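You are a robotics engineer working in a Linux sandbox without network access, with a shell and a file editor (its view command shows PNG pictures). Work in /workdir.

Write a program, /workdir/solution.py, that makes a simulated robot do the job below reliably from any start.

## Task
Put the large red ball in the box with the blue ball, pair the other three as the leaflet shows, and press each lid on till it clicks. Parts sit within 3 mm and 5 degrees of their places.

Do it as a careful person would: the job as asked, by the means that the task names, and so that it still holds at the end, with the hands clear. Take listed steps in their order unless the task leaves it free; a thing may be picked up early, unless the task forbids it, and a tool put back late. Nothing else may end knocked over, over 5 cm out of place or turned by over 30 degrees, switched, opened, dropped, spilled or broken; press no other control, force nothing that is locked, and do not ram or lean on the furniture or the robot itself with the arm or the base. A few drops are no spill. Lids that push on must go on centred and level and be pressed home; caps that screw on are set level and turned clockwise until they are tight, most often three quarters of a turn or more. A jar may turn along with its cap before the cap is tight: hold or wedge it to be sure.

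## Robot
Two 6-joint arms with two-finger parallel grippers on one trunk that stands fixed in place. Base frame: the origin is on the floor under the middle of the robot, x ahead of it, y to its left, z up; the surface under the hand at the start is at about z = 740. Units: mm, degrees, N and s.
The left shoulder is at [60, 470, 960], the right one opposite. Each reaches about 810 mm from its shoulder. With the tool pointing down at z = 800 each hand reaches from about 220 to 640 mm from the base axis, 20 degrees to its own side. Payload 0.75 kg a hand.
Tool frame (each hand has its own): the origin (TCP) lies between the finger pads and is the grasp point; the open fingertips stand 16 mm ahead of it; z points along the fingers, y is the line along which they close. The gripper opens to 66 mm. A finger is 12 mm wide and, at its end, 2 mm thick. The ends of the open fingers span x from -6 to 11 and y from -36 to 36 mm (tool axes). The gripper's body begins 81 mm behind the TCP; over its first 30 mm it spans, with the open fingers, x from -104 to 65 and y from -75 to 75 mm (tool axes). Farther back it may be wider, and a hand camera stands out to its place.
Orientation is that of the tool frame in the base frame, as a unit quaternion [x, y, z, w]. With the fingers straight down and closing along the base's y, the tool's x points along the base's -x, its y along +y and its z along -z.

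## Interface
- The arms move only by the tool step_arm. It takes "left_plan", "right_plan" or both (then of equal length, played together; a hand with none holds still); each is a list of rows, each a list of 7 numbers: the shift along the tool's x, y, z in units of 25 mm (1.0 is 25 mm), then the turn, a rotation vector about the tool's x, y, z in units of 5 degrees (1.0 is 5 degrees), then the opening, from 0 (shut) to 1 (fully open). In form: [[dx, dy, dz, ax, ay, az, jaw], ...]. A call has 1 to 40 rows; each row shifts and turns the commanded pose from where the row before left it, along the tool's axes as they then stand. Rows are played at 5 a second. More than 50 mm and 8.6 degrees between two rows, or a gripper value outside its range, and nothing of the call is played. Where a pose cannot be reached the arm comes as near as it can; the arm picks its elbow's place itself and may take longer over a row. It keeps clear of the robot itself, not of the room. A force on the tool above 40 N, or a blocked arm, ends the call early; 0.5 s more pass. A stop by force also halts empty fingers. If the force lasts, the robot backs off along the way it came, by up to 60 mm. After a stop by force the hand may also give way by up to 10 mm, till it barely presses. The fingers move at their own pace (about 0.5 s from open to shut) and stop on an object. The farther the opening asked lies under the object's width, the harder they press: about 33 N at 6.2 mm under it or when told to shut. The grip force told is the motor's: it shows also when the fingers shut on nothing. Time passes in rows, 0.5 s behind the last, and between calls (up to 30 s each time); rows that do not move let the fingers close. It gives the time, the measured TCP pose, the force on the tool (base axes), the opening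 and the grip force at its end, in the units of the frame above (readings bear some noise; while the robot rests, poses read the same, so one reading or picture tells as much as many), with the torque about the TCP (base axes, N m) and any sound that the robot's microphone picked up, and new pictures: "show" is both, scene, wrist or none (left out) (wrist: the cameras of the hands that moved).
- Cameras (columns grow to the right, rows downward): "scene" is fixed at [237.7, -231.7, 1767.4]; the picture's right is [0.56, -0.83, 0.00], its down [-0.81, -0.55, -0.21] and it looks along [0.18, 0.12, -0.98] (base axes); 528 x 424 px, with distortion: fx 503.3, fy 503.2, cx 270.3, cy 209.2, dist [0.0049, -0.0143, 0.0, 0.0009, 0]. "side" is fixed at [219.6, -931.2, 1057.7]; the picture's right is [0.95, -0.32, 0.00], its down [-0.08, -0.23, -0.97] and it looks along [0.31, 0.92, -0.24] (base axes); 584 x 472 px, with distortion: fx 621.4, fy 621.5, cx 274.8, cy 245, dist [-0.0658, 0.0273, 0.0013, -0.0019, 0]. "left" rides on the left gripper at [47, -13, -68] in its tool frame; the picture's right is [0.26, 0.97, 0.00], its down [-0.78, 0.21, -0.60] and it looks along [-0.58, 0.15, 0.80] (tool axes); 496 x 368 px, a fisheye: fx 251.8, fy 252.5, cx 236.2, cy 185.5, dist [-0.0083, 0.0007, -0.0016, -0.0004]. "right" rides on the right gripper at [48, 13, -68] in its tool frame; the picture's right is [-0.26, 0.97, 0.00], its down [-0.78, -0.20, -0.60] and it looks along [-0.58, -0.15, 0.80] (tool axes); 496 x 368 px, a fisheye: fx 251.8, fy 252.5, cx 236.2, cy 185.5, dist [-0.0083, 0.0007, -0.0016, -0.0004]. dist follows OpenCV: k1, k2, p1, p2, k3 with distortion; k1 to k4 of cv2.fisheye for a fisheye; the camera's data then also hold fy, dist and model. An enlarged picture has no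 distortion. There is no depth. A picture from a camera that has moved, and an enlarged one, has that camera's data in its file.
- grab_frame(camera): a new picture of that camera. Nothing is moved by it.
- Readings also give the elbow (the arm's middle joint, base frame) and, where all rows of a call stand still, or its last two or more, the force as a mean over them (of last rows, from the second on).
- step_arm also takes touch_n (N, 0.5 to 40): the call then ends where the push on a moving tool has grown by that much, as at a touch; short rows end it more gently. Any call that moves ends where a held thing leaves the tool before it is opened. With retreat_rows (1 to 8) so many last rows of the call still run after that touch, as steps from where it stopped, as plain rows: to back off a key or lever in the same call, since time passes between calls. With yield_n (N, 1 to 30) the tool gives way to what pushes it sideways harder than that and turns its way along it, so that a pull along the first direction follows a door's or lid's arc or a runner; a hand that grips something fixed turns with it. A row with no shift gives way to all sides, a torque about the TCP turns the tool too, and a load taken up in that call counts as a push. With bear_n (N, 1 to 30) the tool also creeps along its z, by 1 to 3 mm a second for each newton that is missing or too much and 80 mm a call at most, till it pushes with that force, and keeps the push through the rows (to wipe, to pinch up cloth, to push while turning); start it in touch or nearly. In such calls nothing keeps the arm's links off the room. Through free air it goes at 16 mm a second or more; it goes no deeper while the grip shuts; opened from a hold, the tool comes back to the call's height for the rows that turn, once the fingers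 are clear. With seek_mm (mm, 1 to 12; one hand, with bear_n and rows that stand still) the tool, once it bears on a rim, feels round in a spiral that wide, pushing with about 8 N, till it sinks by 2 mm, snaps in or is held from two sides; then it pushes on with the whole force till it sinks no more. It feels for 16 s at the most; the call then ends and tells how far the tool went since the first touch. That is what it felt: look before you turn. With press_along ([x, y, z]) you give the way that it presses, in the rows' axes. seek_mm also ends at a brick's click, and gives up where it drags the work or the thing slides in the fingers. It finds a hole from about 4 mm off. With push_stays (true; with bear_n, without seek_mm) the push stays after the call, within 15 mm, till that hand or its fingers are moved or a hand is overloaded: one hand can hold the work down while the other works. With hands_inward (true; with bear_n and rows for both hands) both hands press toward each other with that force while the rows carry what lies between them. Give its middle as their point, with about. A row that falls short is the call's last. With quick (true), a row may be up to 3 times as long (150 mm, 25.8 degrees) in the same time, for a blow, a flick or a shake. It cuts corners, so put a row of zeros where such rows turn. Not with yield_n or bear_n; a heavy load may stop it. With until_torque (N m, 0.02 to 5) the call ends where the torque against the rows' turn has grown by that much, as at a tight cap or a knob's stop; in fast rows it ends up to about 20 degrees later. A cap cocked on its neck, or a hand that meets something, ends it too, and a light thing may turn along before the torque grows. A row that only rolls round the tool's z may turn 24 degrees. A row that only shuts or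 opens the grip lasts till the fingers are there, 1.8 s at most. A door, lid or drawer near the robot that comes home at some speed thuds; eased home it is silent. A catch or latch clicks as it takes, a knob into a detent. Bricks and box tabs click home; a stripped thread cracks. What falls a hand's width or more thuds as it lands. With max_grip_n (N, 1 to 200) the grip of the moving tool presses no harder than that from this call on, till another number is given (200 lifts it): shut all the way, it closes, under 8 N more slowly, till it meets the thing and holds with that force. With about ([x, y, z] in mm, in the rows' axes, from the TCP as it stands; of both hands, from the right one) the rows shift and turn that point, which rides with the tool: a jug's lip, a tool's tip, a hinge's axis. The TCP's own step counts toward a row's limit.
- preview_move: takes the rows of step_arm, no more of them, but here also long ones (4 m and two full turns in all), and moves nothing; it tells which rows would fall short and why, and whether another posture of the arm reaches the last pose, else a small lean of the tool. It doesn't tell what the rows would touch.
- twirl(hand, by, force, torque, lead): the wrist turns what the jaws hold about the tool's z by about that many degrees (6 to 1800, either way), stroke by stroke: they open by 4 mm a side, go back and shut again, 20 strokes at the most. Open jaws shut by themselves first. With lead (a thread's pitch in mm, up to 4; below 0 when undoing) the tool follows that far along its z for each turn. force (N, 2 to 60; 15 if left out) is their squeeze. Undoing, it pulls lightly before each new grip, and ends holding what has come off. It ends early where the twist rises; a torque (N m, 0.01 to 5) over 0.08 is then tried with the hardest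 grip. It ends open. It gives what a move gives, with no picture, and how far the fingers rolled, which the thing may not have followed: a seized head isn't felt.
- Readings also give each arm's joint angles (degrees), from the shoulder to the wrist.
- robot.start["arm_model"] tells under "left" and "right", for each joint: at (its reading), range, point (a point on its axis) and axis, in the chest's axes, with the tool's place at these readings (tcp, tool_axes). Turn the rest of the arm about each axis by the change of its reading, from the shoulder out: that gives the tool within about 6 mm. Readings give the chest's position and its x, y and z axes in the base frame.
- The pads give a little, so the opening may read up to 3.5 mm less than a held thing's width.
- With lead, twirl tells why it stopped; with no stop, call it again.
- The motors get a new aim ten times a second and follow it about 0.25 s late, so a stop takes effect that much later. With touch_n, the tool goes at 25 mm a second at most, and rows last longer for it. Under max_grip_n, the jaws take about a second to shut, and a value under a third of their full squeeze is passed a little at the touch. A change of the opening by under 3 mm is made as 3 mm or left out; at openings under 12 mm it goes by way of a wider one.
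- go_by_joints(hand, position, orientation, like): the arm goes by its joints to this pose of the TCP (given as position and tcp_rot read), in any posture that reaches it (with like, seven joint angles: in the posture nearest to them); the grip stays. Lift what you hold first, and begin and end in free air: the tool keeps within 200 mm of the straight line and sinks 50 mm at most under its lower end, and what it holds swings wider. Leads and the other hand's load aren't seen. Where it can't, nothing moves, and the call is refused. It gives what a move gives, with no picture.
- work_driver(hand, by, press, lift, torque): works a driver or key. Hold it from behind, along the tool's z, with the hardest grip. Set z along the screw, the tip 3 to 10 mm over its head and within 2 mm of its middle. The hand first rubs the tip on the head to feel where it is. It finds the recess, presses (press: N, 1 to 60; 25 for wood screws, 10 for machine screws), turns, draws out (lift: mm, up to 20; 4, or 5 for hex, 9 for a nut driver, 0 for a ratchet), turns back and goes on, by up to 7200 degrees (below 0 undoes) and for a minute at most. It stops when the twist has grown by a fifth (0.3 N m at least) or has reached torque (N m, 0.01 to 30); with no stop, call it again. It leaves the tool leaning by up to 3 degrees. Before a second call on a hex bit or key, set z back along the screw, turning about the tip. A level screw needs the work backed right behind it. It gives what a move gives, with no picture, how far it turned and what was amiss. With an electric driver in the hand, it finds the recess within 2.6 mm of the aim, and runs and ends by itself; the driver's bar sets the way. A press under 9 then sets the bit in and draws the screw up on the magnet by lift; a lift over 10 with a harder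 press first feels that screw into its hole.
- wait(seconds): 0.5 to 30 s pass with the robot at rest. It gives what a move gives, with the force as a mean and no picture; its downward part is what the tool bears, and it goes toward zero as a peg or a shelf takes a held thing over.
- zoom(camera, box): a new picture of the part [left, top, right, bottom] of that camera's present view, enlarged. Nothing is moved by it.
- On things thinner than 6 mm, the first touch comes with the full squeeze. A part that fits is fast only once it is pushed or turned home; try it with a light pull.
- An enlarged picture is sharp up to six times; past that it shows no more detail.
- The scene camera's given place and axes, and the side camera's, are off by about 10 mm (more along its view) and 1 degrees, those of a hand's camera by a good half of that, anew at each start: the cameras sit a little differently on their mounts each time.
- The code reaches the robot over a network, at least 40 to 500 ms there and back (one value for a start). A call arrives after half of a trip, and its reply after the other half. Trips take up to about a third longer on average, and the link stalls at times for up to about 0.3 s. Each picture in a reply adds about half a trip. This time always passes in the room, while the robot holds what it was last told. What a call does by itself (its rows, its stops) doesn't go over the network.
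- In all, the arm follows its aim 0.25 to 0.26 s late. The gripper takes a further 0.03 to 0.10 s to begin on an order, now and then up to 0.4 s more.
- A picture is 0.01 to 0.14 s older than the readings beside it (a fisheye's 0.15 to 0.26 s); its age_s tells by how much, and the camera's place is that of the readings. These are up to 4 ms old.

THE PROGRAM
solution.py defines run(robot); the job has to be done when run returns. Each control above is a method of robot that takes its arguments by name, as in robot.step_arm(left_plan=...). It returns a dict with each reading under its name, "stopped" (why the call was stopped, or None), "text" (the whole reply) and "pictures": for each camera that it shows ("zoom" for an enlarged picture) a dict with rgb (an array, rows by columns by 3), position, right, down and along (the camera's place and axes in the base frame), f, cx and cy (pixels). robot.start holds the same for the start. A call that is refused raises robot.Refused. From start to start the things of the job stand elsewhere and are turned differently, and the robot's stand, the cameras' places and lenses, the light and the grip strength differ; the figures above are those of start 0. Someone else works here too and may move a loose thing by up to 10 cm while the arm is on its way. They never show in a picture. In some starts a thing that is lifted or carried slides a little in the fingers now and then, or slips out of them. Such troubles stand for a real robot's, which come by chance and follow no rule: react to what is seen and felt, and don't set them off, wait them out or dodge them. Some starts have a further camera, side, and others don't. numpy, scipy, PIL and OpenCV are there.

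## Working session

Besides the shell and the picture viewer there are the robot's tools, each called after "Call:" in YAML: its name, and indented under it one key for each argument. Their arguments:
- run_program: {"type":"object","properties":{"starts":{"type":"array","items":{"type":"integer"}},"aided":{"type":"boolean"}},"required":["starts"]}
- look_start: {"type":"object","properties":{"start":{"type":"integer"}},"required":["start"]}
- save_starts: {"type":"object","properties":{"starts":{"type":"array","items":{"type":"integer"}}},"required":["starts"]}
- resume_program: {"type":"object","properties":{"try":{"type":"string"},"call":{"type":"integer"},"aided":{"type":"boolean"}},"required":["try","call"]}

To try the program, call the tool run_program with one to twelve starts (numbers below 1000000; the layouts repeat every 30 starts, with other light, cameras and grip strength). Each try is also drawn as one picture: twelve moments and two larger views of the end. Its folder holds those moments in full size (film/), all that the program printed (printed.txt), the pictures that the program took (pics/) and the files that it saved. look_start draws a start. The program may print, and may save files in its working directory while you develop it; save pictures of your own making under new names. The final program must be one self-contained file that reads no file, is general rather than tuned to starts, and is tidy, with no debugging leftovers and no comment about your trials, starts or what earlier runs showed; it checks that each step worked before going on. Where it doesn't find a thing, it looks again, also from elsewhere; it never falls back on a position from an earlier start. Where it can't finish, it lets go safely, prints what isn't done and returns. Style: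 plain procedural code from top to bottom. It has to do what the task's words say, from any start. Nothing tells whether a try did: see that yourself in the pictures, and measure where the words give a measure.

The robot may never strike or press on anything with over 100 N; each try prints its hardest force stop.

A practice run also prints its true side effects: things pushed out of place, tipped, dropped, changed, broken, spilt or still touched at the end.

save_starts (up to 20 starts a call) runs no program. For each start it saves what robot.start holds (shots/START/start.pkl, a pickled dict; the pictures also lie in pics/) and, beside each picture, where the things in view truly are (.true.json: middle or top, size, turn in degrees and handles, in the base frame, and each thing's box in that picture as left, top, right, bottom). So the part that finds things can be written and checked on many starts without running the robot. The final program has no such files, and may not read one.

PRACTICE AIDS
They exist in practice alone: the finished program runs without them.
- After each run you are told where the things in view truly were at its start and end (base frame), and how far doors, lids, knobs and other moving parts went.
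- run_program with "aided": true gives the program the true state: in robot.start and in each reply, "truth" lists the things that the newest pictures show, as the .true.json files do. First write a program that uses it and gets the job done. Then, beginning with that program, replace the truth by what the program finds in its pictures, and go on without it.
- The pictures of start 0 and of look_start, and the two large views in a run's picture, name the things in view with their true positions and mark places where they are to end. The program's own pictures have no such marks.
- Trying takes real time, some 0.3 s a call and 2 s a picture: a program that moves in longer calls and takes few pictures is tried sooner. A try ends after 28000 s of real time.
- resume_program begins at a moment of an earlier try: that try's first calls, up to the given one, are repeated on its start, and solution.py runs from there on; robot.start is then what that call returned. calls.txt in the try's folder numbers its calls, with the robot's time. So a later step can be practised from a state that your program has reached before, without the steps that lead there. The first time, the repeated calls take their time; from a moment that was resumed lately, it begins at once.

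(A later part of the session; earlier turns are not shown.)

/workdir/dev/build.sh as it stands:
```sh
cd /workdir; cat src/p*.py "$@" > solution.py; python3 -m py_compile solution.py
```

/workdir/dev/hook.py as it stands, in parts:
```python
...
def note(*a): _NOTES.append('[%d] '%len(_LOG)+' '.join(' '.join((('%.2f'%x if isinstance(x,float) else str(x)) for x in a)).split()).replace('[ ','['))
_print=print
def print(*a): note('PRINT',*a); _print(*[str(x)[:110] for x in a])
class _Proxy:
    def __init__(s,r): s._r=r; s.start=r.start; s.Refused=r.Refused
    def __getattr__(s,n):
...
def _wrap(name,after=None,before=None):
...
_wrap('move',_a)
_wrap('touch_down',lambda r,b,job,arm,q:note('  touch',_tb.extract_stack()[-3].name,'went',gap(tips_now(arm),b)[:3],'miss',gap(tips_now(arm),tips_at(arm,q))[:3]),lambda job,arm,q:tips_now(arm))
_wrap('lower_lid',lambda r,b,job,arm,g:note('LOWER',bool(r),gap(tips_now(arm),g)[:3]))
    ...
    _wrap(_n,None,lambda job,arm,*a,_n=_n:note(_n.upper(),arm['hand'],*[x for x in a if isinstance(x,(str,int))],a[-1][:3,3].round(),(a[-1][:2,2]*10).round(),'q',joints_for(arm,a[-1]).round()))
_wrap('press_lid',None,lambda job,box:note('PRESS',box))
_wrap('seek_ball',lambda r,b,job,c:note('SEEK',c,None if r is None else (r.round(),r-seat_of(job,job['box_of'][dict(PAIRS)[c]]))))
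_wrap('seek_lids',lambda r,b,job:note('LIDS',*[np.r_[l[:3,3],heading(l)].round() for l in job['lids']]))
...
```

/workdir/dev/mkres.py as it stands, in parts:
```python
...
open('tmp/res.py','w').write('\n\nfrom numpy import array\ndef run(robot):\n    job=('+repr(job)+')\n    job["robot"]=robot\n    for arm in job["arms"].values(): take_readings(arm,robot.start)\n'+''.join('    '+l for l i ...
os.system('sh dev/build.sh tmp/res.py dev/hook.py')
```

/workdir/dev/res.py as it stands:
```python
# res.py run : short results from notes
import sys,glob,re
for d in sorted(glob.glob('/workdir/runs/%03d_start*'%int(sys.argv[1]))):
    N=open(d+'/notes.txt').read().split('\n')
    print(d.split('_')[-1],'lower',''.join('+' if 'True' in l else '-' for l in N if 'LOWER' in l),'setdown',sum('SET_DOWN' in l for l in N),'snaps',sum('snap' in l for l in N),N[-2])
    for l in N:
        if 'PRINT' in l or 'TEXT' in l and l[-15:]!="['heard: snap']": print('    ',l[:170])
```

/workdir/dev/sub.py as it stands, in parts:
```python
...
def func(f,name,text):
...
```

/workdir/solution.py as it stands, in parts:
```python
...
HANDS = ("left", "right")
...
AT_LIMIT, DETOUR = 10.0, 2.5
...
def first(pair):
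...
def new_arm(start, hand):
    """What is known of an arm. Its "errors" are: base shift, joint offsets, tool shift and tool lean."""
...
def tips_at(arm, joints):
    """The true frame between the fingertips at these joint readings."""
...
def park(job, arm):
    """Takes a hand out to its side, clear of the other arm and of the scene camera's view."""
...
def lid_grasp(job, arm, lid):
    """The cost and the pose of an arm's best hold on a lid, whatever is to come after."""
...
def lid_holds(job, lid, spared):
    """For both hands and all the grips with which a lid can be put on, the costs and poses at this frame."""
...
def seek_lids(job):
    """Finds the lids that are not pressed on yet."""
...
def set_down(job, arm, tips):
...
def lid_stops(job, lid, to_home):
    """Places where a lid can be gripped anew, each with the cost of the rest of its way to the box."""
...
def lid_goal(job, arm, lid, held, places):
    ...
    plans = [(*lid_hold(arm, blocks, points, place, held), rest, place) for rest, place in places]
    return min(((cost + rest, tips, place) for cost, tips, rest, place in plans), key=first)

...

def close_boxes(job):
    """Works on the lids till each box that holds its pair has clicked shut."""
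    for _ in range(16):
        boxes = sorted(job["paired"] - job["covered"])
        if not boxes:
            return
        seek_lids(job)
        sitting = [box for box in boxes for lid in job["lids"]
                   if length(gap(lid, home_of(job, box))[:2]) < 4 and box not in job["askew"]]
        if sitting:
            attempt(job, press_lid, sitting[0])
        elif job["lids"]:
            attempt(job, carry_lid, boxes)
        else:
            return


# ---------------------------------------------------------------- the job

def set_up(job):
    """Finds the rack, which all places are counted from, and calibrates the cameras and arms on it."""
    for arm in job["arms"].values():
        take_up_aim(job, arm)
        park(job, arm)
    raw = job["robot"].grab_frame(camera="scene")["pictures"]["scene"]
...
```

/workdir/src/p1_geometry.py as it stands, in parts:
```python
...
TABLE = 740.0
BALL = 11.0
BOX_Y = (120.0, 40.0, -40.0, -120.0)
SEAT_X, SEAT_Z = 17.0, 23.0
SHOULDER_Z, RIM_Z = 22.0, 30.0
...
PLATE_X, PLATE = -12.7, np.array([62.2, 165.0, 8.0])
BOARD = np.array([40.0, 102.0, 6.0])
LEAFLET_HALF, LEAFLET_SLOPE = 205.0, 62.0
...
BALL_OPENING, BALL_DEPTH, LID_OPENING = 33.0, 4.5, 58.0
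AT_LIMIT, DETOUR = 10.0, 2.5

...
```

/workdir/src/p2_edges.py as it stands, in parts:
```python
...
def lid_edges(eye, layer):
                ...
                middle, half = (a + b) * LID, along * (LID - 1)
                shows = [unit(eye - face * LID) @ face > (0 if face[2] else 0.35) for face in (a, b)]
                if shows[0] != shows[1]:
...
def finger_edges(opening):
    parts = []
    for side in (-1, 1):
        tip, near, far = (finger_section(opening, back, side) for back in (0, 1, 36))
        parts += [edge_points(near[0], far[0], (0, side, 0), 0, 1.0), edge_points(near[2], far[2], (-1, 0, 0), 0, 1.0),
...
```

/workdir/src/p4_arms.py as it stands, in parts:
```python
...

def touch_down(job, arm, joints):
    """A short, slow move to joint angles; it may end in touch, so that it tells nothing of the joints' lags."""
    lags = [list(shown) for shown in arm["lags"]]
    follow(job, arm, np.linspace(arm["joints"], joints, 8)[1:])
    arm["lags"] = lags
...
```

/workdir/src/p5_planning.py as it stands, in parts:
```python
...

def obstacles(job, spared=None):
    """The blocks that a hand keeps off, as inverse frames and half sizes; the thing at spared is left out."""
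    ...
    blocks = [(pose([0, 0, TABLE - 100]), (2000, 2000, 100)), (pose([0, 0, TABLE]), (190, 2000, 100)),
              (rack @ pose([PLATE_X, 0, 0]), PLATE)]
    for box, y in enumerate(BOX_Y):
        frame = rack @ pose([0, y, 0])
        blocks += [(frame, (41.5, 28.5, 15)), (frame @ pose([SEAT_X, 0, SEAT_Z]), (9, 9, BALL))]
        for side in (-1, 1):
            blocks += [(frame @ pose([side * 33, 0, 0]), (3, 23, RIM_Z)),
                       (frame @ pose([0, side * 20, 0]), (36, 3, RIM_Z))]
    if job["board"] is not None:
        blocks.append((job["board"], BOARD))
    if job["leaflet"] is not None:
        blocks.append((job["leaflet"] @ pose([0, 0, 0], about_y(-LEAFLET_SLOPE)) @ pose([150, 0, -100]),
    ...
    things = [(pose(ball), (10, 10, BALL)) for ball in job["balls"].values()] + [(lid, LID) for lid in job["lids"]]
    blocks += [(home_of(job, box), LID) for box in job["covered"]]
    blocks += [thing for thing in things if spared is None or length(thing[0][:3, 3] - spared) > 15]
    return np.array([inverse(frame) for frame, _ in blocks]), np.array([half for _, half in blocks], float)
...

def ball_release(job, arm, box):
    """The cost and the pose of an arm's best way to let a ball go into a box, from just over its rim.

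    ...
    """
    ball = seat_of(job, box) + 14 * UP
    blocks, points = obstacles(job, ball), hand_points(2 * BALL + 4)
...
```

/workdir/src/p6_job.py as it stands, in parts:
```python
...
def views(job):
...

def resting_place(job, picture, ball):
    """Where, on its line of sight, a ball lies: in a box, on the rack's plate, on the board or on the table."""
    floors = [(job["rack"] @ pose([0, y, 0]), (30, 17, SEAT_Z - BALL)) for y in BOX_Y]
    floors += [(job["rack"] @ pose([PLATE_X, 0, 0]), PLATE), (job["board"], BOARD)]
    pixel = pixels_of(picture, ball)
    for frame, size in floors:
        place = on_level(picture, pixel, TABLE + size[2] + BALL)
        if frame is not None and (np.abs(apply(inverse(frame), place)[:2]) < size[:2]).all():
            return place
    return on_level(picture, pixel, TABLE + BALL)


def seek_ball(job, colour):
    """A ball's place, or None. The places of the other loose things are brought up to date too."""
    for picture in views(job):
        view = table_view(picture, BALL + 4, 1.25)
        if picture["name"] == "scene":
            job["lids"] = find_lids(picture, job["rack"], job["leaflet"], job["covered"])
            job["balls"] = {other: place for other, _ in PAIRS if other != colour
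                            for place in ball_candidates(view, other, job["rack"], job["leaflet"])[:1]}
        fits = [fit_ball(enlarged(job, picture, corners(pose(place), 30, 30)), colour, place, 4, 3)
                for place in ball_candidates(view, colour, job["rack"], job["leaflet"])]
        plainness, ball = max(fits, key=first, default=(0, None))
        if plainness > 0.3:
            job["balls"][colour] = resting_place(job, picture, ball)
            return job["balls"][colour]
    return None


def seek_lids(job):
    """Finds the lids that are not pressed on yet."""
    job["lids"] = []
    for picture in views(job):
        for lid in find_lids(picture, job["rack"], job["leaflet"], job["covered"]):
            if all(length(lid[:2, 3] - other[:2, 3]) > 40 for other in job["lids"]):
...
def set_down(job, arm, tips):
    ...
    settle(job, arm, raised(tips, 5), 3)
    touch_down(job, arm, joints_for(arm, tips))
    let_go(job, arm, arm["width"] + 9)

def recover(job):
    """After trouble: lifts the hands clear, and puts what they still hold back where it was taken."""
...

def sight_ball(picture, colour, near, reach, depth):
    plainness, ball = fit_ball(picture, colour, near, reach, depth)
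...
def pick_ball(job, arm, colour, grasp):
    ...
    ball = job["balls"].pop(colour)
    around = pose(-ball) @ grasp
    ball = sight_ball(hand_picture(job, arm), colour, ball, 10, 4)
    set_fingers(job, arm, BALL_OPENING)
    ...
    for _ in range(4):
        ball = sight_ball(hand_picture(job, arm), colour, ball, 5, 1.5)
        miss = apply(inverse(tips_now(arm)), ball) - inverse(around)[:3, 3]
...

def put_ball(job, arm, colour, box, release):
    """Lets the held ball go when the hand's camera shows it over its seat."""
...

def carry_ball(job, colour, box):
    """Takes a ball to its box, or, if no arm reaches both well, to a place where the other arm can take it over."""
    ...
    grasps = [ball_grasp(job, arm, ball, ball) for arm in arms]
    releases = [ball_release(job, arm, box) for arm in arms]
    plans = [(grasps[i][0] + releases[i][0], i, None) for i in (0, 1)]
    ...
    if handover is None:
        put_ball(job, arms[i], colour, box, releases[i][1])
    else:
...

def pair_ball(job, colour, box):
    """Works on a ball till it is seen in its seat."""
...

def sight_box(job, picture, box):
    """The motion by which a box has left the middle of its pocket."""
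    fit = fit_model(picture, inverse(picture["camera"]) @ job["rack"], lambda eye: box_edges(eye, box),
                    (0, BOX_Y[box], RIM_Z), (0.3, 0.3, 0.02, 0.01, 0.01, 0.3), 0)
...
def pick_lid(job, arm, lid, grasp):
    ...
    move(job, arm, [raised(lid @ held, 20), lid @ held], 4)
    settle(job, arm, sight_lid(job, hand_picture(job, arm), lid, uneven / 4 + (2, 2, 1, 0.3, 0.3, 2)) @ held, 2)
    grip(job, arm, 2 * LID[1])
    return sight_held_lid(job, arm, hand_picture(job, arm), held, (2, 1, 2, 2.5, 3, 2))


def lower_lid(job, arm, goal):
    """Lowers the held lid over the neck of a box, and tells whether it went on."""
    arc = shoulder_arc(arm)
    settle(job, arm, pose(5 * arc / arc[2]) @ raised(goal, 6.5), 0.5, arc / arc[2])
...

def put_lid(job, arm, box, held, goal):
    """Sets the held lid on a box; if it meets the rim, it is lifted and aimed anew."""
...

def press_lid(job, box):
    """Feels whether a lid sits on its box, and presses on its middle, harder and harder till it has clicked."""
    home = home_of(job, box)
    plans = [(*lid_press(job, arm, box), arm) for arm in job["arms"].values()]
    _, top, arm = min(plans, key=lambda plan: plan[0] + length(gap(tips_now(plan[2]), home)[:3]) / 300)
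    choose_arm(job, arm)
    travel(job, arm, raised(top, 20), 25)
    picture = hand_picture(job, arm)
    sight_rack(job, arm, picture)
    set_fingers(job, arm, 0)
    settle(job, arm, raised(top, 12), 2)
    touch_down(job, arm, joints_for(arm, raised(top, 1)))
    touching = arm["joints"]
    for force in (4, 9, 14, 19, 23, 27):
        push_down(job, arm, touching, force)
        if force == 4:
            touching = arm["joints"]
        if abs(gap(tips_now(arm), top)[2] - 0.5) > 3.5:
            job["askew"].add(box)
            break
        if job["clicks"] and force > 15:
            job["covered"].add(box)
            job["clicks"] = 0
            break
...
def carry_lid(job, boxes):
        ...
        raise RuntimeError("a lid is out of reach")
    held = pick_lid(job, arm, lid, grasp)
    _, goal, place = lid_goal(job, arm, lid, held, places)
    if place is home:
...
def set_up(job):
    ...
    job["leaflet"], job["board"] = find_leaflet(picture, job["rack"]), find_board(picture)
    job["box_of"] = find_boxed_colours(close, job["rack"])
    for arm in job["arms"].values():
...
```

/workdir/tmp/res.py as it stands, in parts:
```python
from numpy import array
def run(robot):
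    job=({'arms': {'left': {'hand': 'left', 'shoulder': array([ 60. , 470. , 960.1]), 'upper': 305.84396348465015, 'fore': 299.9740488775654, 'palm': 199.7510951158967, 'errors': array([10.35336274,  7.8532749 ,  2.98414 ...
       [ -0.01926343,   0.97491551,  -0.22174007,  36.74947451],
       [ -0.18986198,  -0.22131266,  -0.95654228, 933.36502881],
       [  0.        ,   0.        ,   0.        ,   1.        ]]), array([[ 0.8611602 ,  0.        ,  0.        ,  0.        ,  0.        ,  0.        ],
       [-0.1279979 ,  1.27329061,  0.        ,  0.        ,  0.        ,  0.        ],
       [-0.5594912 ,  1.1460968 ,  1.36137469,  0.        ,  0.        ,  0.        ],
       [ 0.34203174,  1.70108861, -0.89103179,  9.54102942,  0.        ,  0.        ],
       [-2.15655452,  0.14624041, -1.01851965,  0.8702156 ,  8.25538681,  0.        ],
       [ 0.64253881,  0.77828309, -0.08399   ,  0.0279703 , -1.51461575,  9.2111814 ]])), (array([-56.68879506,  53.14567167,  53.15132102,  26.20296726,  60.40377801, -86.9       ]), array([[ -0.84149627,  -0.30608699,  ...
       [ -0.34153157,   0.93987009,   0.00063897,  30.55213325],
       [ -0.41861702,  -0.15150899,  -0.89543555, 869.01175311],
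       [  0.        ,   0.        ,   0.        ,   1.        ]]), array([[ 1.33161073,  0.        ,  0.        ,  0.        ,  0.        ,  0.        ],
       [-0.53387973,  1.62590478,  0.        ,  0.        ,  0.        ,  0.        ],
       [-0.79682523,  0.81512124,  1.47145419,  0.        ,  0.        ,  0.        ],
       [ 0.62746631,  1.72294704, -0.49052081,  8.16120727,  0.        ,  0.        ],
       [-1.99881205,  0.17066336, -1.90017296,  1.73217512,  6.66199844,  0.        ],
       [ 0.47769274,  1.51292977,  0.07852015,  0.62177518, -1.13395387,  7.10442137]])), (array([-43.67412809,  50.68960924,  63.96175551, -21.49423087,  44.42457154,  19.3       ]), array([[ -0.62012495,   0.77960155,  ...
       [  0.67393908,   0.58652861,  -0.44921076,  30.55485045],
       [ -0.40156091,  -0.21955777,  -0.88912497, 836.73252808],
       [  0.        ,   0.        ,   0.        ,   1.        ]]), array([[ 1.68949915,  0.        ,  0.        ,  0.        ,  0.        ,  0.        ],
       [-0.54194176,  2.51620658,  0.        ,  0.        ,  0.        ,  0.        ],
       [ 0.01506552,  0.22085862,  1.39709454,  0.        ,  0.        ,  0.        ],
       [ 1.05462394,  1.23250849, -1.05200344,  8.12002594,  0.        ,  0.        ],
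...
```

```bash
cd /workdir && cp -r src tmp/src_028 && python3 - <<'E'
import sys; sys.path.insert(0,'dev'); from sub import *
sub(1,'SEAT_X, SEAT_Z = 17.0, 23.0','SEAT_X, SEAT_Z = 16.5, 23.0')
sub(1,'BOARD = np.array([40.0, 102.0, 6.0])','TAB_AT, TAB = ((-2.0, 176.0, 0.0), (-2.0, -176.0, 0.0)), np.array([12.0, 12.0, 6.0])\nBOARD = np.array([40.0, 102.0, 6.0])')
func(2,'box_edges','')
sub(3,'''    for side in (-1, 1):
        score[within(view, rack @ pose([-3, side * 176, 0]), 9, 9)] *= 0.5''','''    for tab in TAB_AT:
        score[within(view, rack @ pose(tab), 9, 9)] *= 0.5''')
func(3,'find_boxed_colours','''
def find_boxes(picture, rack):
    """For each colour, the number of the box that it belongs in, from the balls that lie there at the start."""
    patches = [flat_view(picture, rack @ pose([SEAT_X, y, SEAT_Z]), 6, 6, 1.0)["rgb"] for y in BOX_Y]
    suits = np.array([[likeness(patch, boxed).mean() for patch in patches] for _, boxed in PAIRS])
    return {colour: int(box) for pair, box in zip(PAIRS, linear_sum_assignment(-suits)[1]) for colour in pair}
''')
sub(6,'find_boxed_colours','find_boxes')
func(4,'shoulder_arc','')
func(4,'settle','''
def settle(job, arm, goal, tolerance):
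    """Moves to a goal nearby, and corrects till the readings are within the tolerance of it."""
    for tries in range(24):
        miss = gap(goal, tips_now(arm)) / (1 + max(tries - 8, 0) / 12)
        if length(miss[:2]) < tolerance and abs(miss[2]) < 1.6 and length(miss[3:]) < 0.5 + tolerance:
            return
        if tries > 2 and length(miss[:3]) > 7:
            break
        move(job, arm, [goal], 2)
    raise RuntimeError(f"{arm['hand']} hand: it does not get to its place")
''')
func(5,'seat_of','''
def seat_of(job, colour):
    """Where a ball is to lie: a loose one in the near half of its box, its partner in the far half."""
    near = any(colour == loose for loose, _ in PAIRS)
    return apply(job["rack"], [-SEAT_X if near else SEAT_X, BOX_Y[job["box_of"][colour]], SEAT_Z])
''')
sub(5,'''              (rack @ pose([PLATE_X, 0, 0]), PLATE)]
    for box, y in enumerate(BOX_Y):''','''              *platforms(job)]
    for y in BOX_Y:''')
sub(5,'''    if job["board"] is not None:
        blocks.append((job["board"], BOARD))
''','')
sub(5,'''def obstacles(''','''def platforms(job):
    """The low things that a ball may lie on, as frames on the table with half length, half width and height."""
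    found = [(job["rack"] @ pose([PLATE_X, 0, 0]), PLATE)] + [(job["rack"] @ pose(tab), TAB) for tab in TAB_AT]
    return found if job["board"] is None else found + [(job["board"], BOARD)]


def obstacles(''')
sub(5,'''        blocks += [(frame, (41.5, 28.5, 15)), (frame @ pose([SEAT_X, 0, SEAT_Z]), (9, 9, BALL))]
''','''        blocks.append((frame, (41.5, 28.5, 15)))
''')
sub(5,'''    blocks += [(home_of(job, box), LID) for box in job["covered"]]
''','''    things += [(rack @ pose([SEAT_X, y, SEAT_Z]), (9, 9, BALL)) for y in BOX_Y]
    blocks += [(home_of(job, box), LID) for box in job["covered"]]
''')
sub(5,'def ball_release(job, arm, box):','def ball_release(job, arm, colour):')
sub(5,'ball = seat_of(job, box) + 14 * UP','ball = seat_of(job, colour) + BALL_LEAVE * UP')
sub(5,'go into a box, from','go into its box, from')
sub(1,'AT_LIMIT, DETOUR','BALL_LEAVE, LID_LEAVE = 14.0, 11.5\nAT_LIMIT, DETOUR')
func(5,'lid_press','''
def fingertip_pose(job, arm, place):
    """The cost and the pose of an arm's best way to set its shut fingers on a place on top of a ball or a lid."""
    top = pose(place, job["rack"][:3, :3])
    blocks, points = obstacles(job, place - 10 * UP), hand_points(0)
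    cost, shape = best_shape(lambda one: pose_cost(arm, blocks, points, top @ grip_of(one)) + 2 * shape_cost(one, 1)
                             + reach_cost(arm, raised(top, -40) @ grip_of(one)), shapes_of(range(0, 360, 15)),
                             (10, 5, 0, 0, 0))
    return cost, top @ grip_of(shape) @ pose([-4.9 * np.sign(shape[1]), 0, 0])
''')
func(6,'resting_place','''
def resting_place(job, picture, ball):
    """Where, on its line of sight, a ball lies: in a box, on a lid, on a platform or on the table."""
    floors = [(job["rack"] @ pose([0, y, 0]), (30, 17, SEAT_Z - BALL)) for y in BOX_Y]
    floors += [(lid, LID * [1, 1, 2]) for lid in job["lids"]] + platforms(job)
    pixel = pixels_of(picture, ball)
    for frame, size in floors:
        place = on_level(picture, pixel, TABLE + size[2] + BALL)
        if (np.abs(apply(inverse(frame), place)[:2]) < size[:2]).all():
            return place
    return on_level(picture, pixel, TABLE + BALL)
''')
func(6,'seek_ball','''
def seek_ball(job, colour):
    """A ball's place, or None. The places of the other loose things are brought up to date too."""
    for picture in views(job):
        view = table_view(picture, BALL + 4, 1.25)
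        places = ball_candidates(view, colour, job["rack"], job["leaflet"])
        if picture["name"] == "scene":
            places.insert(0, seat_of(job, colour))
            job["lids"] = find_lids(picture, job["rack"], job["leaflet"], job["covered"])
            job["balls"] = {other: place for other, _ in PAIRS if other != colour
                            for place in ball_candidates(view, other, job["rack"], job["leaflet"])[:1]}
        best = (0.0, None)
        for place in places:
            close = enlarged(job, picture, corners(pose(place), 30, 30))
            best = max(best, fit_ball(close, colour, place, 8, 2), key=first)
            if best[0] > 0.55:
                break
        if best[0] > 0.3:
            job["balls"][colour] = resting_place(job, picture, best[1])
            return job["balls"][colour]
    return None
''')
sub(6,'''def recover(job):''','''def poise(job, place, height):
    """Brings the shut fingers of the better arm over a place, and gives that arm and its pose on the place."""
    plans = [(*fingertip_pose(job, arm, place), arm) for arm in job["arms"].values()]
    _, top, arm = min(plans, key=lambda plan: plan[0] + length(tips_now(plan[2])[:3, 3] - place) / 300)
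    choose_arm(job, arm)
    arm["opening"] = LID_OPENING
    travel(job, arm, raised(top, 20), 25)
    sight_rack(job, arm, hand_picture(job, arm))
    set_fingers(job, arm, 0)
    settle(job, arm, raised(top, height), height / 6)
    return arm, top


def recover(job):''')
func(6,'sight_ball','''
def sight_ball(job, arm, colour, near, reach, depth, lowest):
    """A lying ball's middle as the hand's camera shows it, but not under the lowest height."""
    picture = hand_picture(job, arm)
    plainness, ball = fit_ball(picture, colour, near, reach, depth)
    if plainness < 0.12:
        raise RuntimeError(f"the {colour} ball is not where it was")
    return on_level(picture, pixels_of(picture, ball), max(ball[2], lowest))


def sight_held_ball(job, arm, colour):
    """A held ball's middle in the fingertips' frame. A fit that is not midway between the fingers is a false one."""
    picture = rack_picture(job, arm)
    tips, usual = picture["camera"] @ inverse(arm["mount"]), np.array([0, 0, -BALL_DEPTH])
    for reach in (6, 3):
        plainness, seen = fit_ball(picture, colour, apply(tips, usual), reach, 1.5)
        held = apply(inverse(tips), seen)
        if plainness > 0.08 and abs(held[1]) < 1.5:
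            return held * [1, 0, 1]
    return usual
''')
sub(6,'''    around = pose(-ball) @ grasp
    ball = sight_ball(hand_picture(job, arm), colour, ball, 10, 4)''','''    around, lowest = pose(-ball) @ grasp, ball[2] - 2
    ball = sight_ball(job, arm, colour, ball, 10, 3, lowest)''')
sub(6,'sight_ball(hand_picture(job, arm), colour, ball, 5, 1.5)','sight_ball(job, arm, colour, ball, 5, 1.5, lowest)')
func(6,'put_ball','''
def put_ball(job, arm, colour, release):
    """Lets the held ball go when the hand's camera shows it over its seat."""
    travel(job, arm, raised(release, 12), 20)
    for looks in range(4):
        check_grip(arm, 2 * BALL)
        held = sight_held_ball(job, arm, colour)
        release[:2, 3] += (seat_of(job, colour) - apply(release, held))[:2]
        if looks and length(gap(tips_now(arm), release)[:2]) < 1.1:
            break
        settle(job, arm, release, 0.7)
    let_go(job, arm, 2 * BALL + 3)


def roll_ball(job, colour):
    """Rolls a ball within its box to its seat, under the shut fingertips, which go twice as far as the ball."""
    ball = job["balls"][colour]
    way = seat_of(job, colour) - ball
    arm, top = poise(job, ball + BALL * UP - way / 2, 6)
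    for depth in (2.5, 3.5, 4.5):
        touch_down(job, arm, raised(top, -depth))
        if gap(tips_now(arm), top)[2] < 1.5:
            break
    touch_down(job, arm, pose(2 * way) @ raised(top, -2.5))
    move(job, arm, [raised(tips_now(arm), 25)], 3)
''')
sub(4,'''def touch_down(job, arm, joints):
    """A short, slow move to joint angles; it may''','''def touch_down(job, arm, goal):
    """A short, slow move; it may''')
sub(4,'np.linspace(arm["joints"], joints, 8)','np.linspace(arm["joints"], joints_for(arm, goal), 8)')
sub(6,'touch_down(job, arm, joints_for(arm, tips))','touch_down(job, arm, tips)')
sub(6,'def carry_ball(job, colour, box):','def carry_ball(job, colour):')
sub(6,'ball_release(job, arm, box)','ball_release(job, arm, colour)')
sub(6,'put_ball(job, arms[i], colour, box, releases[i][1])','put_ball(job, arms[i], colour, releases[i][1])')
func(6,'pair_ball','''
def seat_ball(job, colour):
    """Works on a ball till it is seen in its seat or its tries are used up, and tells whether it is in place."""
    while True:
        ball = seek_ball(job, colour)
        if ball is None:
            return False
        miss = length(ball - seat_of(job, colour))
        if miss < 1.9 or job["tried"].count(colour) == 10:
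            return miss < 3
        job["tried"].append(colour)
        attempt(job, roll_ball if miss < 10 else carry_ball, colour)


def check_pairs(job):
    """Looks at both balls of each open box, puts them right if need be, and notes the boxes that are ready."""
    for loose, boxed in PAIRS:
        box = job["box_of"][boxed]
        if box in job["unchecked"] - job["covered"]:
            job["paired"].discard(box)
            if seat_ball(job, boxed) and seat_ball(job, loose):
                job["paired"].add(box)
    job["unchecked"].clear()
''')
func(6,'sight_box','')
func(6,'lower_lid','')
sub(6,'''    settle(job, arm, sight_lid(job, hand_picture(job, arm), lid, uneven / 4 + (2, 2, 1, 0.3, 0.3, 2)) @ held, 2)
    grip(job, arm, 2 * LID[1])
    return sight_held_lid(job, arm, hand_picture(job, arm), held, (2, 1, 2, 2.5, 3, 2))''','''    settle(job, arm, sight_lid(job, hand_picture(job, arm), lid, uneven / 4 + (2, 2, 1, 0.3, 0.3, 2)) @ held, 2)
    grip(job, arm, 2 * LID[1])
    return sight_held_lid(job, arm, hand_picture(job, arm), held, (2, 1, 3, 2.5, 3, 2))''')
func(6,'put_lid','''
def put_lid(job, arm, held, goal):
    """Lets the held lid go, centred and level, just over a box's rim. Steered down the neck, it would rock the box."""
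    home = goal @ inverse(held)
    travel(job, arm, raised(goal, 24), 20)
    job["clicks"] = 0
    for looks in range(5):
        check_grip(arm, 2 * LID[1])
        held = sight_held_lid(job, arm, rack_picture(job, arm), held, (2, 0.3, 4, 0.5, 3, 0.5))
        goal = raised(home @ held, LID_LEAVE)
        if looks and length(gap(tips_now(arm), goal)[:2]) < 0.7:
            break
        settle(job, arm, goal, 0.5)
    let_go(job, arm, LID_OPENING)
''')
func(6,'press_lid','''
def press_lid(job, box):
    """Feels whether a lid sits on its box, and presses on its middle, harder and harder till it has clicked."""
    arm, top = poise(job, apply(home_of(job, box), LID[2] * UP), 12)
    touch_down(job, arm, raised(top, 1))
    touching = arm["joints"]
    job["pressed"].append(box)
    for force in (4, 9, 14, 19, 23, 27):
        push_down(job, arm, touching, force)
        if force == 4:
            touching = arm["joints"]
        if abs(gap(tips_now(arm), top)[2] - 0.5) > 3.5:
            job["askew"].add(box)
            break
        if job["clicks"] and force > 15:
            job["covered"].add(box)
            job["clicks"] = 0
            break
    push_down(job, arm, arm["joints"], 0)
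    move(job, arm, [raised(top, 30)], 4)
    if box not in job["covered"]:
        raise RuntimeError("a lid did not click")
'''.replace('''    job["pressed"].append(box)
''',''))
sub(6,'''    held = pick_lid(job, arm, lid, grasp)
''','''    if over_rack(job["rack"], lid[:3, 3], 0):
        job["unchecked"].update(boxes)
        job["askew"].clear()
    held = pick_lid(job, arm, lid, grasp)
''')
sub(6,'put_lid(job, arm, box, held, goal)','put_lid(job, arm, held, goal)')
E
grep -n "def carry_lid" -A50 src/p6_job.py | head -5
```

```text
337:def carry_lid(job, boxes):
338-    """Takes a lid to one of these boxes, or, if no grip suits both places, to a place where it is gripped anew."""
339-    lids = [lid for lid in job["lids"] if over_rack(job["rack"], lid[:3, 3], 0)][:1] or job["lids"]
340-    picks = [lid_holds(job, lid, lid[:3, 3]) for lid in lids]
341-    homes = [lid_holds(job, home_of(job, box), lids[0][:3, 3])[0] for box in boxes]
```

```bash
cd /workdir && python3 - <<'E'
import sys; sys.path.insert(0,'dev'); from sub import *
func(6,'check_pairs','''
def ready_boxes(job):
    """The open boxes in which both balls are in place; balls that are not are put right first."""
    return {job["box_of"][boxed] for loose, boxed in PAIRS
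            if job["box_of"][boxed] not in job["covered"] and seat_ball(job, boxed) and seat_ball(job, loose)}
''')
func(6,'press_lid','''
def press_lid(job, box):
    """Feels whether a lid sits on its box, and presses on its middle, harder and harder till it has clicked."""
    job["pressed"].append(box)
    arm, top = poise(job, apply(home_of(job, box), LID[2] * UP), 12)
    touch_down(job, arm, raised(top, 1))
    touching = arm["joints"]
    for force in (4, 9, 14, 19, 23, 27):
        push_down(job, arm, touching, force)
        if force == 4:
            touching = arm["joints"]
        if abs(gap(tips_now(arm), top)[2] - 0.5) > 3.5:
            break
        if job["clicks"] and force > 15:
            job["covered"].add(box)
            job["clicks"] = 0
            break
    push_down(job, arm, arm["joints"], 0)
    move(job, arm, [raised(top, 30)], 4)
    if box not in job["covered"]:
        raise RuntimeError("a lid did not click")
''')
sub(6,'for cost, tips, rest, place in plans), key=first)','for cost, tips, rest, place in plans), key=first, default=[np.inf])')
func(6,'carry_lid','''
def carry_lid(job, lids, boxes):
    """Takes one of these lids to one of these boxes, or first to a place on the table where it is gripped anew.

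    That is needed where no grip suits both ends, and for a lid from the rack, under which the balls may have rolled.
    """
    picks = [lid_holds(job, lid, lid[:3, 3]) for lid in lids]
    homes = [lid_holds(job, home_of(job, box), lids[0][:3, 3])[0] for box in boxes]
    costs = np.array([[min((pick + home).min() - pick.min() - home.min(), 2 * DETOUR) for home in homes]
                      for pick, _ in picks])
    i, j = min(zip(*linear_sum_assignment(costs)), key=lambda ij: costs[ij] - 3 * min(picks[ij[0]][0].min(), 5))
    lid, box, home, direct = lids[i], boxes[j], home_of(job, boxes[j]), picks[i][0] + homes[j]
    places, plans = [], []
    if not over_rack(job["rack"], lid[:3, 3], 0):
        places, plans = [(0, home)], [(direct.min(), *picks[i][1][direct.argmin()])]
    if not plans or direct.min() > homes[j].min() + DETOUR:
        places += lid_stops(job, lid, homes[j])
        grasps = [(*lid_grasp(job, arm, lid), arm) for arm in job["arms"].values()]
        grasps += [(cost, tips, arm) for cost, (arm, tips) in zip(*picks[i]) if cost < AT_LIMIT]
        plans += [(cost + lid_goal(job, arm, lid, inverse(lid) @ tips, places)[0], arm, tips)
                  for cost, tips, arm in grasps]
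    cost, arm, grasp = min(plans, key=first)
    if cost > 5 * AT_LIMIT:
        raise RuntimeError("a lid is out of reach")
    held = pick_lid(job, arm, lid, grasp)
    _, goal, place = lid_goal(job, arm, lid, held, places)
    if place is home:
        put_lid(job, arm, held, goal)
        press_lid(job, box)
    else:
        set_down(job, arm, goal)
''')
func(6,'close_boxes','''
def close_boxes(job):
    """Works on the lids till each box that holds its pair has clicked shut."""
    ready, disturbed = ready_boxes(job), False
    for _ in range(20):
        boxes = sorted(ready - job["covered"])
        if not boxes:
            return
        seek_lids(job)
        on_rack = [lid for lid in job["lids"] if over_rack(job["rack"], lid[:3, 3], 0)]
        sitting = [box for box in boxes for lid in on_rack
                   if length(gap(lid, home_of(job, box))[:2]) < 4 and job["pressed"].count(box) < 2]
        if sitting:
            attempt(job, press_lid, sitting[0])
        elif on_rack:
            attempt(job, carry_lid, on_rack[:1], boxes)
            job["pressed"], disturbed = [], True
        elif disturbed:
            ready, disturbed = ready_boxes(job), False
        elif job["lids"]:
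            attempt(job, carry_lid, job["lids"], boxes)
        else:
            return
''')
func(6,'seat_ball','''
def seat_ball(job, colour):
    """Works on a ball till it is seen in its seat or its tries are used up, and tells whether it is in place."""
    while True:
        ball = seek_ball(job, colour)
        miss = np.inf if ball is None else length(ball - seat_of(job, colour))
        job["in_place"][colour] = miss < 3
        if ball is None or miss < 1.9 or job["tried"].count(colour) == 10:
            return job["in_place"][colour]
        job["tried"].append(colour)
        attempt(job, roll_ball if miss < 10 else carry_ball, colour)
''')
func(6,'run','''
def run(robot):
    job = dict(robot=robot, arms={hand: new_arm(robot.start, hand) for hand in HANDS}, clicks=0, balls={}, lids=[],
               box_of={}, in_place={}, tried=[], pressed=[], covered=set())
    try:
        set_up(job)
        for loose, _ in PAIRS:
            seat_ball(job, loose)
        close_boxes(job)
    except (RuntimeError, robot.Refused) as trouble:
        print(f"Giving up: {trouble}")
    try:
        recover(job)
        for arm in job["arms"].values():
            park(job, arm)
    except (RuntimeError, robot.Refused) as trouble:
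        print(f"The hands could not be drawn back: {trouble}")
    for loose, boxed in PAIRS:
        if not (job["in_place"].get(loose) and job["in_place"].get(boxed)):
            print(f"Not done: the {loose} ball and the {boxed} one were not both seen in their places.")
        if job["box_of"].get(boxed) not in job["covered"]:
            print(f"Not done: no lid has clicked on the box with the {boxed} ball.")
''')
s=open('dev/hook.py').read()
s=s.replace("""_wrap('touch_down',lambda r,b,job,arm,q:note('  touch',_tb.extract_stack()[-3].name,'went',gap(tips_now(arm),b)[:3],'miss',gap(tips_now(arm),tips_at(arm,q))[:3])""","""_wrap('touch_down',lambda r,b,job,arm,q:note('  touch',_tb.extract_stack()[-3].name,'went',gap(tips_now(arm),b)[:3],'miss',gap(tips_now(arm),q)[:3])""")
s=''.join(l for l in s.splitlines(True) if "'lower_lid'" not in l and "'sight_box'" not in l)
s=s.replace("seat_of(job,job['box_of'][dict(PAIRS)[c]])","seat_of(job,c)")
s=s.replace("_wrap('press_lid'","_wrap('roll_ball',None,lambda job,c:note('ROLL',c))\n_wrap('sight_held_ball',lambda r,b,*a:note('  held',r))\n_wrap('let_go',None,lambda job,arm,o:note('LETGO',o))\n_wrap('press_lid'")
open('dev/hook.py','w').write(s)
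open('dev/res.py','w').write('''# res.py run : short results from notes
import sys,glob,re
for d in sorted(glob.glob('/workdir/runs/%03d_start*'%int(sys.argv[1]))):
    N=open(d+'/notes.txt').read().split('\\n')
    print(d.split('_')[-1],*[f'{k} {sum(k in l for l in N)}' for k in('PUT_BALL','ROLL','PUT_LID','PRESS','SET_DOWN','snap')],N[-2])
    for l in N:
        if 'PRINT' in l or 'ROLL' in l or 'TEXT' in l and l[-15:]!="['heard: snap']": print('    ',l[:170])
''')
E
sh dev/build.sh dev/hook.py; python3 -m pyflakes solution.py 2>/dev/null | head; python3 tmp/fl.py; ls runs/028_start1 | grep -v '^c[0-9]'
```

```text
12 false [ 378. -214.  749.] 5 [np.float64(0.74)]
12 missed [375.0, -211.0, 749.0] 0.0 [(array([ 378., -214.]), np.float64(0.74))]
13 false [ 671. -207.  749.] 5 [np.float64(0.73)]
13 missed [667.0, -210.0, 749.0] 0.0 [(array([ 671., -207.]), np.float64(0.73))]
68 false [ 339. -249.  749.] 4 [np.float64(0.56)]
68 missed [338.0, -245.0, 749.0] 0.0 [(array([ 339., -249.]), np.float64(0.56))]
80 false [ 303. -131.  749.] 5 [np.float64(0.54)]
80 missed [306.0, -127.0, 749.0] 0.0 [(array([ 303., -131.]), np.float64(0.54))]
242 [0.92 1.72 3.69]
calls.txt
film
film.png
job.pkl
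log.pkl
notes.txt
pics
printed.txt
solution.py
```

```bash
cd /workdir && sed -i 's/else 0.35)/else 0.0)/' src/p2_edges.py; python3 tmp/fl.py | tail -3; sed -i 's/else 0.0)/else 0.35)/' src/p2_edges.py; sh dev/build.sh dev/hook.py; grep -n "else 0.35" solution.py
```

```text
80 false [ 303. -130.  749.] 4 [np.float64(0.51)]
80 missed [306.0, -127.0, 749.0] 0.0 [(array([ 303., -130.]), np.float64(0.51))]
230 [1.69 3.36 3.99]
298:                shows = [unit(eye - face * LID) @ face > (0 if face[2] else 0.35) for face in (a, b)]
```

Call:
run_program:
  starts: [11,12,13,14,18,19]
  aided: true

```text
start 11: the program ran to its end; ended at 813 s after 334 calls; force stops 0; side effects: none; picture: runs/032_start11/film.png
truly, at the start (base frame, mm): sample box middle [435.0, 80.0, 759.0], turned -90.0 degrees; large ball middle [452.0, 80.0, 763.0], turned -90.0 degrees; sample box middle [435.0, 0.0, 759.0], turned -90.0 degrees; large ball middle [452.0, 0.0, 763.0], turned -90.0 degrees; sample box middle [435.0, -80.0, 759.0], turned -90.0 degrees; large ball middle [452.0, -80.0, 763.0], turned -90.0 degrees; sample box middle [435.0, -160.0, 759.0], turned -90.0 degrees; large ball middle [452.0, -160.0, 763.0], turned -90.0 degrees; large ball middle [526.0, -6.0, 751.0], turned 113.0 degrees; large ball middle [272.0, 277.0, 751.0], turned -134.0 degrees; large ball middle [485.0, 158.0, 751.0], turned 59.0 degrees; large ball middle [436.0, 141.0, 757.0], turned -34.0 degrees; box lid middle [295.0, -63.0, 749.0], turned -105.0 degrees; box lid middle [293.0, -173.0, 749.0], turned -72.0 degrees; box lid middle [301.0, -280.0, 749.0], turned -18.0 degrees; box lid middle [463.0, -288.0, 749.0], turned -2.0 degrees
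truly, at the end (base frame, mm): sample box middle [435.0, 80.0, 759.0], turned -90.0 degrees; large ball middle [452.0, 79.0, 763.0], turned -90.0 degrees; sample box middle [435.0, 0.0, 759.0], turned -90.0 degrees; large ball middle [451.0, -1.0, 763.0], turned -90.0 degrees; sample box middle [435.0, -80.0, 759.0], turned -90.0 degrees; large ball middle [451.0, -80.0, 763.0], turned -90.0 degrees; sample box middle [435.0, -160.0, 759.0], turned -90.0 degrees; large ball middle [451.0, -160.0, 763.0], turned -90.0 degrees; large ball middle [418.0, 80.0, 763.0], turned 114.0 degrees; large ball middle [418.0, -1.0, 763.0], turned 21.0 degrees; large ball middle [418.0, -81.0, 763.0], turned -146.0 degrees; large ball middle [418.0, -160.0, 763.0], turned 46.0 degrees; box lid middle [435.0, 80.0, 772.0], turned -89.0 degrees; box lid middle [435.0, -80.0, 772.0], turned -90.0 degrees; box lid middle [435.0, -160.0, 772.0], turned -90.0 degrees; box lid middle [435.0, 0.0, 772.0], turned -90.0 degrees

start 12: the program ran to its end; ended at 923 s after 322 calls; force stops 0; side effects: none; picture: runs/032_start12/film.png
truly, at the start (base frame, mm): sample box middle [485.0, 80.0, 759.0], turned -90.0 degrees; large ball middle [502.0, 80.0, 763.0], turned -90.0 degrees; sample box middle [485.0, 0.0, 759.0], turned -90.0 degrees; large ball middle [502.0, 0.0, 763.0], turned -90.0 degrees; sample box middle [485.0, -80.0, 759.0], turned -90.0 degrees; large ball middle [502.0, -80.0, 763.0], turned -90.0 degrees; sample box middle [485.0, -160.0, 759.0], turned -90.0 degrees; large ball middle [502.0, -160.0, 763.0], turned -90.0 degrees; large ball middle [394.0, 140.0, 751.0], turned 117.0 degrees; large ball middle [412.0, 1.0, 759.0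], turned -148.0 degrees; large ball middle [283.0, 89.0, 757.0], turned -38.0 degrees; large ball middle [340.0, 215.0, 751.0], turned 132.0 degrees; box lid middle [333.0, -84.0, 749.0], turned -110.0 degrees; box lid middle [375.0, -211.0, 749.0], turned 47.0 degrees; box lid middle [421.0, -321.0, 749.0], turned -103.0 degrees; box lid middle [541.0, -279.0, 749.0], turned -173.0 degrees
truly, at the end (base frame, mm): sample box middle [485.0, 80.0, 759.0], turned -90.0 degrees; large ball middle [501.0, 80.0, 763.0], turned -89.0 degrees; sample box middle [485.0, 0.0, 759.0], turned -90.0 degrees; large ball middle [501.0, 0.0, 763.0], turned -90.0 degrees; sample box middle [485.0, -80.0, 759.0], turned -90.0 degrees; large ball middle [502.0, -80.0, 763.0], turned -90.0 degrees; sample box middle [485.0, -160.0, 759.0], turned -90.0 degrees; large ball middle [501.0, -160.0, 763.0], turned -90.0 degrees; large ball middle [468.0, 80.0, 763.0], turned -35.0 degrees; large ball middle [468.0, 0.0, 763.0], turned 69.0 degrees; large ball middle [469.0, -80.0, 763.0], turned 105.0 degrees; large ball middle [468.0, -161.0, 763.0], turned -52.0 degrees; box lid middle [485.0, 80.0, 772.0], turned -90.0 degrees; box lid middle [485.0, -80.0, 772.0], turned 90.0 degrees; box lid middle [485.0, -160.0, 772.0], turned 90.0 degrees; box lid middle [484.0, 0.0, 773.0], turned 90.0 degrees

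start 13: the program ran to its end; ended at 896 s after 381 calls; force stops 0; side effects: none; picture: runs/032_start13/film.png
truly, at the start (base frame, mm): sample box middle [535.0, 130.0, 759.0], turned -90.0 degrees; large ball middle [552.0, 130.0, 763.0], turned -90.0 degrees; sample box middle [535.0, 50.0, 759.0], turned -90.0 degrees; large ball middle [552.0, 50.0, 763.0], turned -90.0 degrees; sample box middle [535.0, -30.0, 759.0], turned -90.0 degrees; large ball middle [552.0, -30.0, 763.0], turned -90.0 degrees; sample box middle [535.0, -110.0, 759.0], turned -90.0 degrees; large ball middle [552.0, -110.0, 763.0], turned -90.0 degrees; large ball middle [575.0, -244.0, 751.0], turned -149.0 degrees; large ball middle [475.0, 231.0, 751.0], turned -168.0 degrees; large ball middle [357.0, 25.0, 751.0], turned 25.0 degrees; large ball middle [446.0, 38.0, 751.0], turned 103.0 degrees; box lid middle [375.0, -30.0, 749.0], turned -86.0 degrees; box lid middle [351.0, -122.0, 749.0], turned 156.0 degrees; box lid middle [418.0, -224.0, 749.0], turned -4.0 degrees; box lid middle [667.0, -210.0, 749.0], turned -64.0 degrees
truly, at the end (base frame, mm): sample box middle [535.0, 130.0, 759.0], turned -90.0 degrees; large ball middle [551.0, 131.0, 763.0], turned -90.0 degrees; sample box middle [535.0, 50.0, 759.0], turned -90.0 degrees; large ball middle [551.0, 51.0, 763.0], turned -90.0 degrees; sample box middle [535.0, -30.0, 759.0], turned -90.0 degrees; large ball middle [551.0, -30.0, 763.0], turned -90.0 degrees; sample box middle [535.0, -110.0, 759.0], turned -90.0 degrees; large ball middle [551.0, -110.0, 763.0], turned -90.0 degrees; large ball middle [518.0, 130.0, 763.0], turned 14.0 degrees; large ball middle [518.0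, 50.0, 763.0], turned -16.0 degrees; large ball middle [518.0, -30.0, 763.0], turned -38.0 degrees; large ball middle [518.0, -111.0, 763.0], turned 58.0 degrees; box lid middle [535.0, 130.0, 772.0], turned -90.0 degrees; box lid middle [535.0, -30.0, 772.0], turned -90.0 degrees; box lid middle [534.0, -111.0, 773.0], turned 90.0 degrees; box lid middle [535.0, 50.0, 772.0], turned -90.0 degrees

start 14: the program ran to its end; ended at 1015 s after 365 calls; force stops 0; side effects: none; picture: runs/032_start14/film.png
truly, at the start (base frame, mm): sample box middle [485.0, 130.0, 759.0], turned -90.0 degrees; large ball middle [502.0, 130.0, 763.0], turned -90.0 degrees; sample box middle [485.0, 50.0, 759.0], turned -90.0 degrees; large ball middle [502.0, 50.0, 763.0], turned -90.0 degrees; sample box middle [485.0, -30.0, 759.0], turned -90.0 degrees; large ball middle [502.0, -30.0, 763.0], turned -90.0 degrees; sample box middle [485.0, -110.0, 759.0], turned -90.0 degrees; large ball middle [502.0, -110.0, 763.0], turned -90.0 degrees; large ball middle [327.0, -105.0, 751.0], turned -38.0 degrees; large ball middle [343.0, 112.0, 757.0], turned -36.0 degrees; large ball middle [392.0, -25.0, 751.0], turned -18.0 degrees; large ball middle [395.0, 290.0, 751.0], turned 42.0 degrees; box lid middle [325.0, -31.0, 749.0], turned -89.0 degrees; box lid middle [536.0, -235.0, 749.0], turned 88.0 degrees; box lid middle [292.0, -205.0, 749.0], turned 84.0 degrees; box lid middle [416.0, -252.0, 749.0], turned -88.0 degrees
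truly, at the end (base frame, mm): sample box middle [485.0, 130.0, 759.0], turned -90.0 degrees; large ball middle [501.0, 130.0, 763.0], turned -90.0 degrees; sample box middle [485.0, 50.0, 759.0], turned -90.0 degrees; large ball middle [501.0, 50.0, 763.0], turned -90.0 degrees; sample box middle [485.0, -30.0, 759.0], turned -90.0 degrees; large ball middle [501.0, -30.0, 763.0], turned -90.0 degrees; sample box middle [485.0, -110.0, 759.0], turned -90.0 degrees; large ball middle [501.0, -110.0, 763.0], turned -90.0 degrees; large ball middle [467.0, 131.0, 763.0], turned 82.0 degrees; large ball middle [467.0, 45.0, 763.0], turned 120.0 degrees; large ball middle [467.0, -31.0, 763.0], turned -171.0 degrees; large ball middle [469.0, -110.0, 763.0], turned -168.0 degrees; box lid middle [484.0, 131.0, 773.0], turned -90.0 degrees; box lid middle [485.0, -30.0, 772.0], turned 90.0 degrees; box lid middle [485.0, 50.0, 772.0], turned -90.0 degrees; box lid middle [485.0, -110.0, 772.0], turned -90.0 degrees
Trying again: right hand: it does not get to its place

start 18: the program ran to its end; ended at 893 s after 338 calls; force stops 0; side effects: none; picture: runs/032_start18/film.png
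truly, at the start (base frame, mm): sample box middle [535.0, 80.0, 759.0], turned -90.0 degrees; large ball middle [552.0, 80.0, 763.0], turned -90.0 degrees; sample box middle [535.0, 0.0, 759.0], turned -90.0 degrees; large ball middle [552.0, 0.0, 763.0], turned -90.0 degrees; sample box middle [535.0, -80.0, 759.0], turned -90.0 degrees; large ball middle [552.0, -80.0, 763.0], turned -90.0 degrees; sample box middle [535.0, -160.0, 759.0], turned -90.0 degrees; large ball middle [552.0, -160.0, 763.0], turned -90.0 degrees; large ball middle [487.0, -254.0, 751.0], turned 145.0 degrees; large ball middle [399.0, 268.0, 751.0], turned -137.0 degrees; large ball middle [468.0, 115.0, 759.0], turned -147.0 degrees; large ball middle [308.0, -24.0, 751.0], turned 90.0 degrees; box lid middle [377.0, -61.0, 749.0], turned -81.0 degrees; box lid middle [411.0, -156.0, 749.0], turned -79.0 degrees; box lid middle [400.0, -306.0, 749.0], turned 118.0 degrees; box lid middle [560.0, -298.0, 749.0], turned -42.0 degrees
truly, at the end (base frame, mm): sample box middle [535.0, 80.0, 759.0], turned -90.0 degrees; large ball middle [552.0, 79.0, 763.0], turned -90.0 degrees; sample box middle [535.0, 0.0, 759.0], turned -90.0 degrees; large ball middle [551.0, 0.0, 763.0], turned -90.0 degrees; sample box middle [535.0, -80.0, 759.0], turned -90.0 degrees; large ball middle [552.0, -80.0, 763.0], turned -90.0 degrees; sample box middle [535.0, -160.0, 759.0], turned -90.0 degrees; large ball middle [551.0, -160.0, 763.0], turned -90.0 degrees; large ball middle [518.0, 80.0, 763.0], turned -24.0 degrees; large ball middle [518.0, 0.0, 763.0], turned 17.0 degrees; large ball middle [518.0, -80.0, 763.0], turned -92.0 degrees; large ball middle [518.0, -160.0, 763.0], turned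 -121.0 degrees; box lid middle [535.0, -160.0, 773.0], turned -90.0 degrees; box lid middle [535.0, 80.0, 772.0], turned 90.0 degrees; box lid middle [535.0, -80.0, 772.0], turned -90.0 degrees; box lid middle [535.0, 0.0, 772.0], turned -90.0 degrees

start 19: the program ran to its end; ended at 850 s after 321 calls; force stops 0; side effects: none; picture: runs/032_start19/film.png
truly, at the start (base frame, mm): sample box middle [485.0, 130.0, 759.0], turned -90.0 degrees; large ball middle [502.0, 130.0, 763.0], turned -90.0 degrees; sample box middle [485.0, 50.0, 759.0], turned -90.0 degrees; large ball middle [502.0, 50.0, 763.0], turned -90.0 degrees; sample box middle [485.0, -30.0, 759.0], turned -90.0 degrees; large ball middle [502.0, -30.0, 763.0], turned -90.0 degrees; sample box middle [485.0, -110.0, 759.0], turned -90.0 degrees; large ball middle [502.0, -110.0, 763.0], turned -90.0 degrees; large ball middle [271.0, -10.0, 751.0], turned -79.0 degrees; large ball middle [329.0, 116.0, 757.0], turned 3.0 degrees; large ball middle [268.0, 116.0, 751.0], turned 18.0 degrees; large ball middle [454.0, 234.0, 751.0], turned -121.0 degrees; box lid middle [362.0, -20.0, 749.0], turned 128.0 degrees; box lid middle [334.0, -127.0, 749.0], turned 116.0 degrees; box lid middle [564.0, -197.0, 749.0], turned 133.0 degrees; box lid middle [358.0, -240.0, 749.0], turned 16.0 degrees
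truly, at the end (base frame, mm): sample box middle [485.0, 130.0, 759.0], turned -90.0 degrees; large ball middle [501.0, 131.0, 763.0], turned -90.0 degrees; sample box middle [485.0, 50.0, 759.0], turned -90.0 degrees; large ball middle [501.0, 50.0, 763.0], turned -90.0 degrees; sample box middle [485.0, -30.0, 759.0], turned -90.0 degrees; large ball middle [501.0, -30.0, 763.0], turned -90.0 degrees; sample box middle [485.0, -110.0, 759.0], turned -90.0 degrees; large ball middle [501.0, -110.0, 763.0], turned -90.0 degrees; large ball middle [468.0, 131.0, 763.0], turned 131.0 degrees; large ball middle [468.0, 50.0, 763.0], turned 150.0 degrees; large ball middle [469.0, -32.0, 763.0], turned 171.0 degrees; large ball middle [468.0, -109.0, 763.0], turned 28.0 degrees; box lid middle [485.0, 130.0, 772.0], turned -90.0 degrees; box lid middle [485.0, -30.0, 772.0], turned -90.0 degrees; box lid middle [485.0, 50.0, 772.0], turned -90.0 degrees; box lid middle [485.0, -110.0, 772.0], turned -90.0 degrees
```

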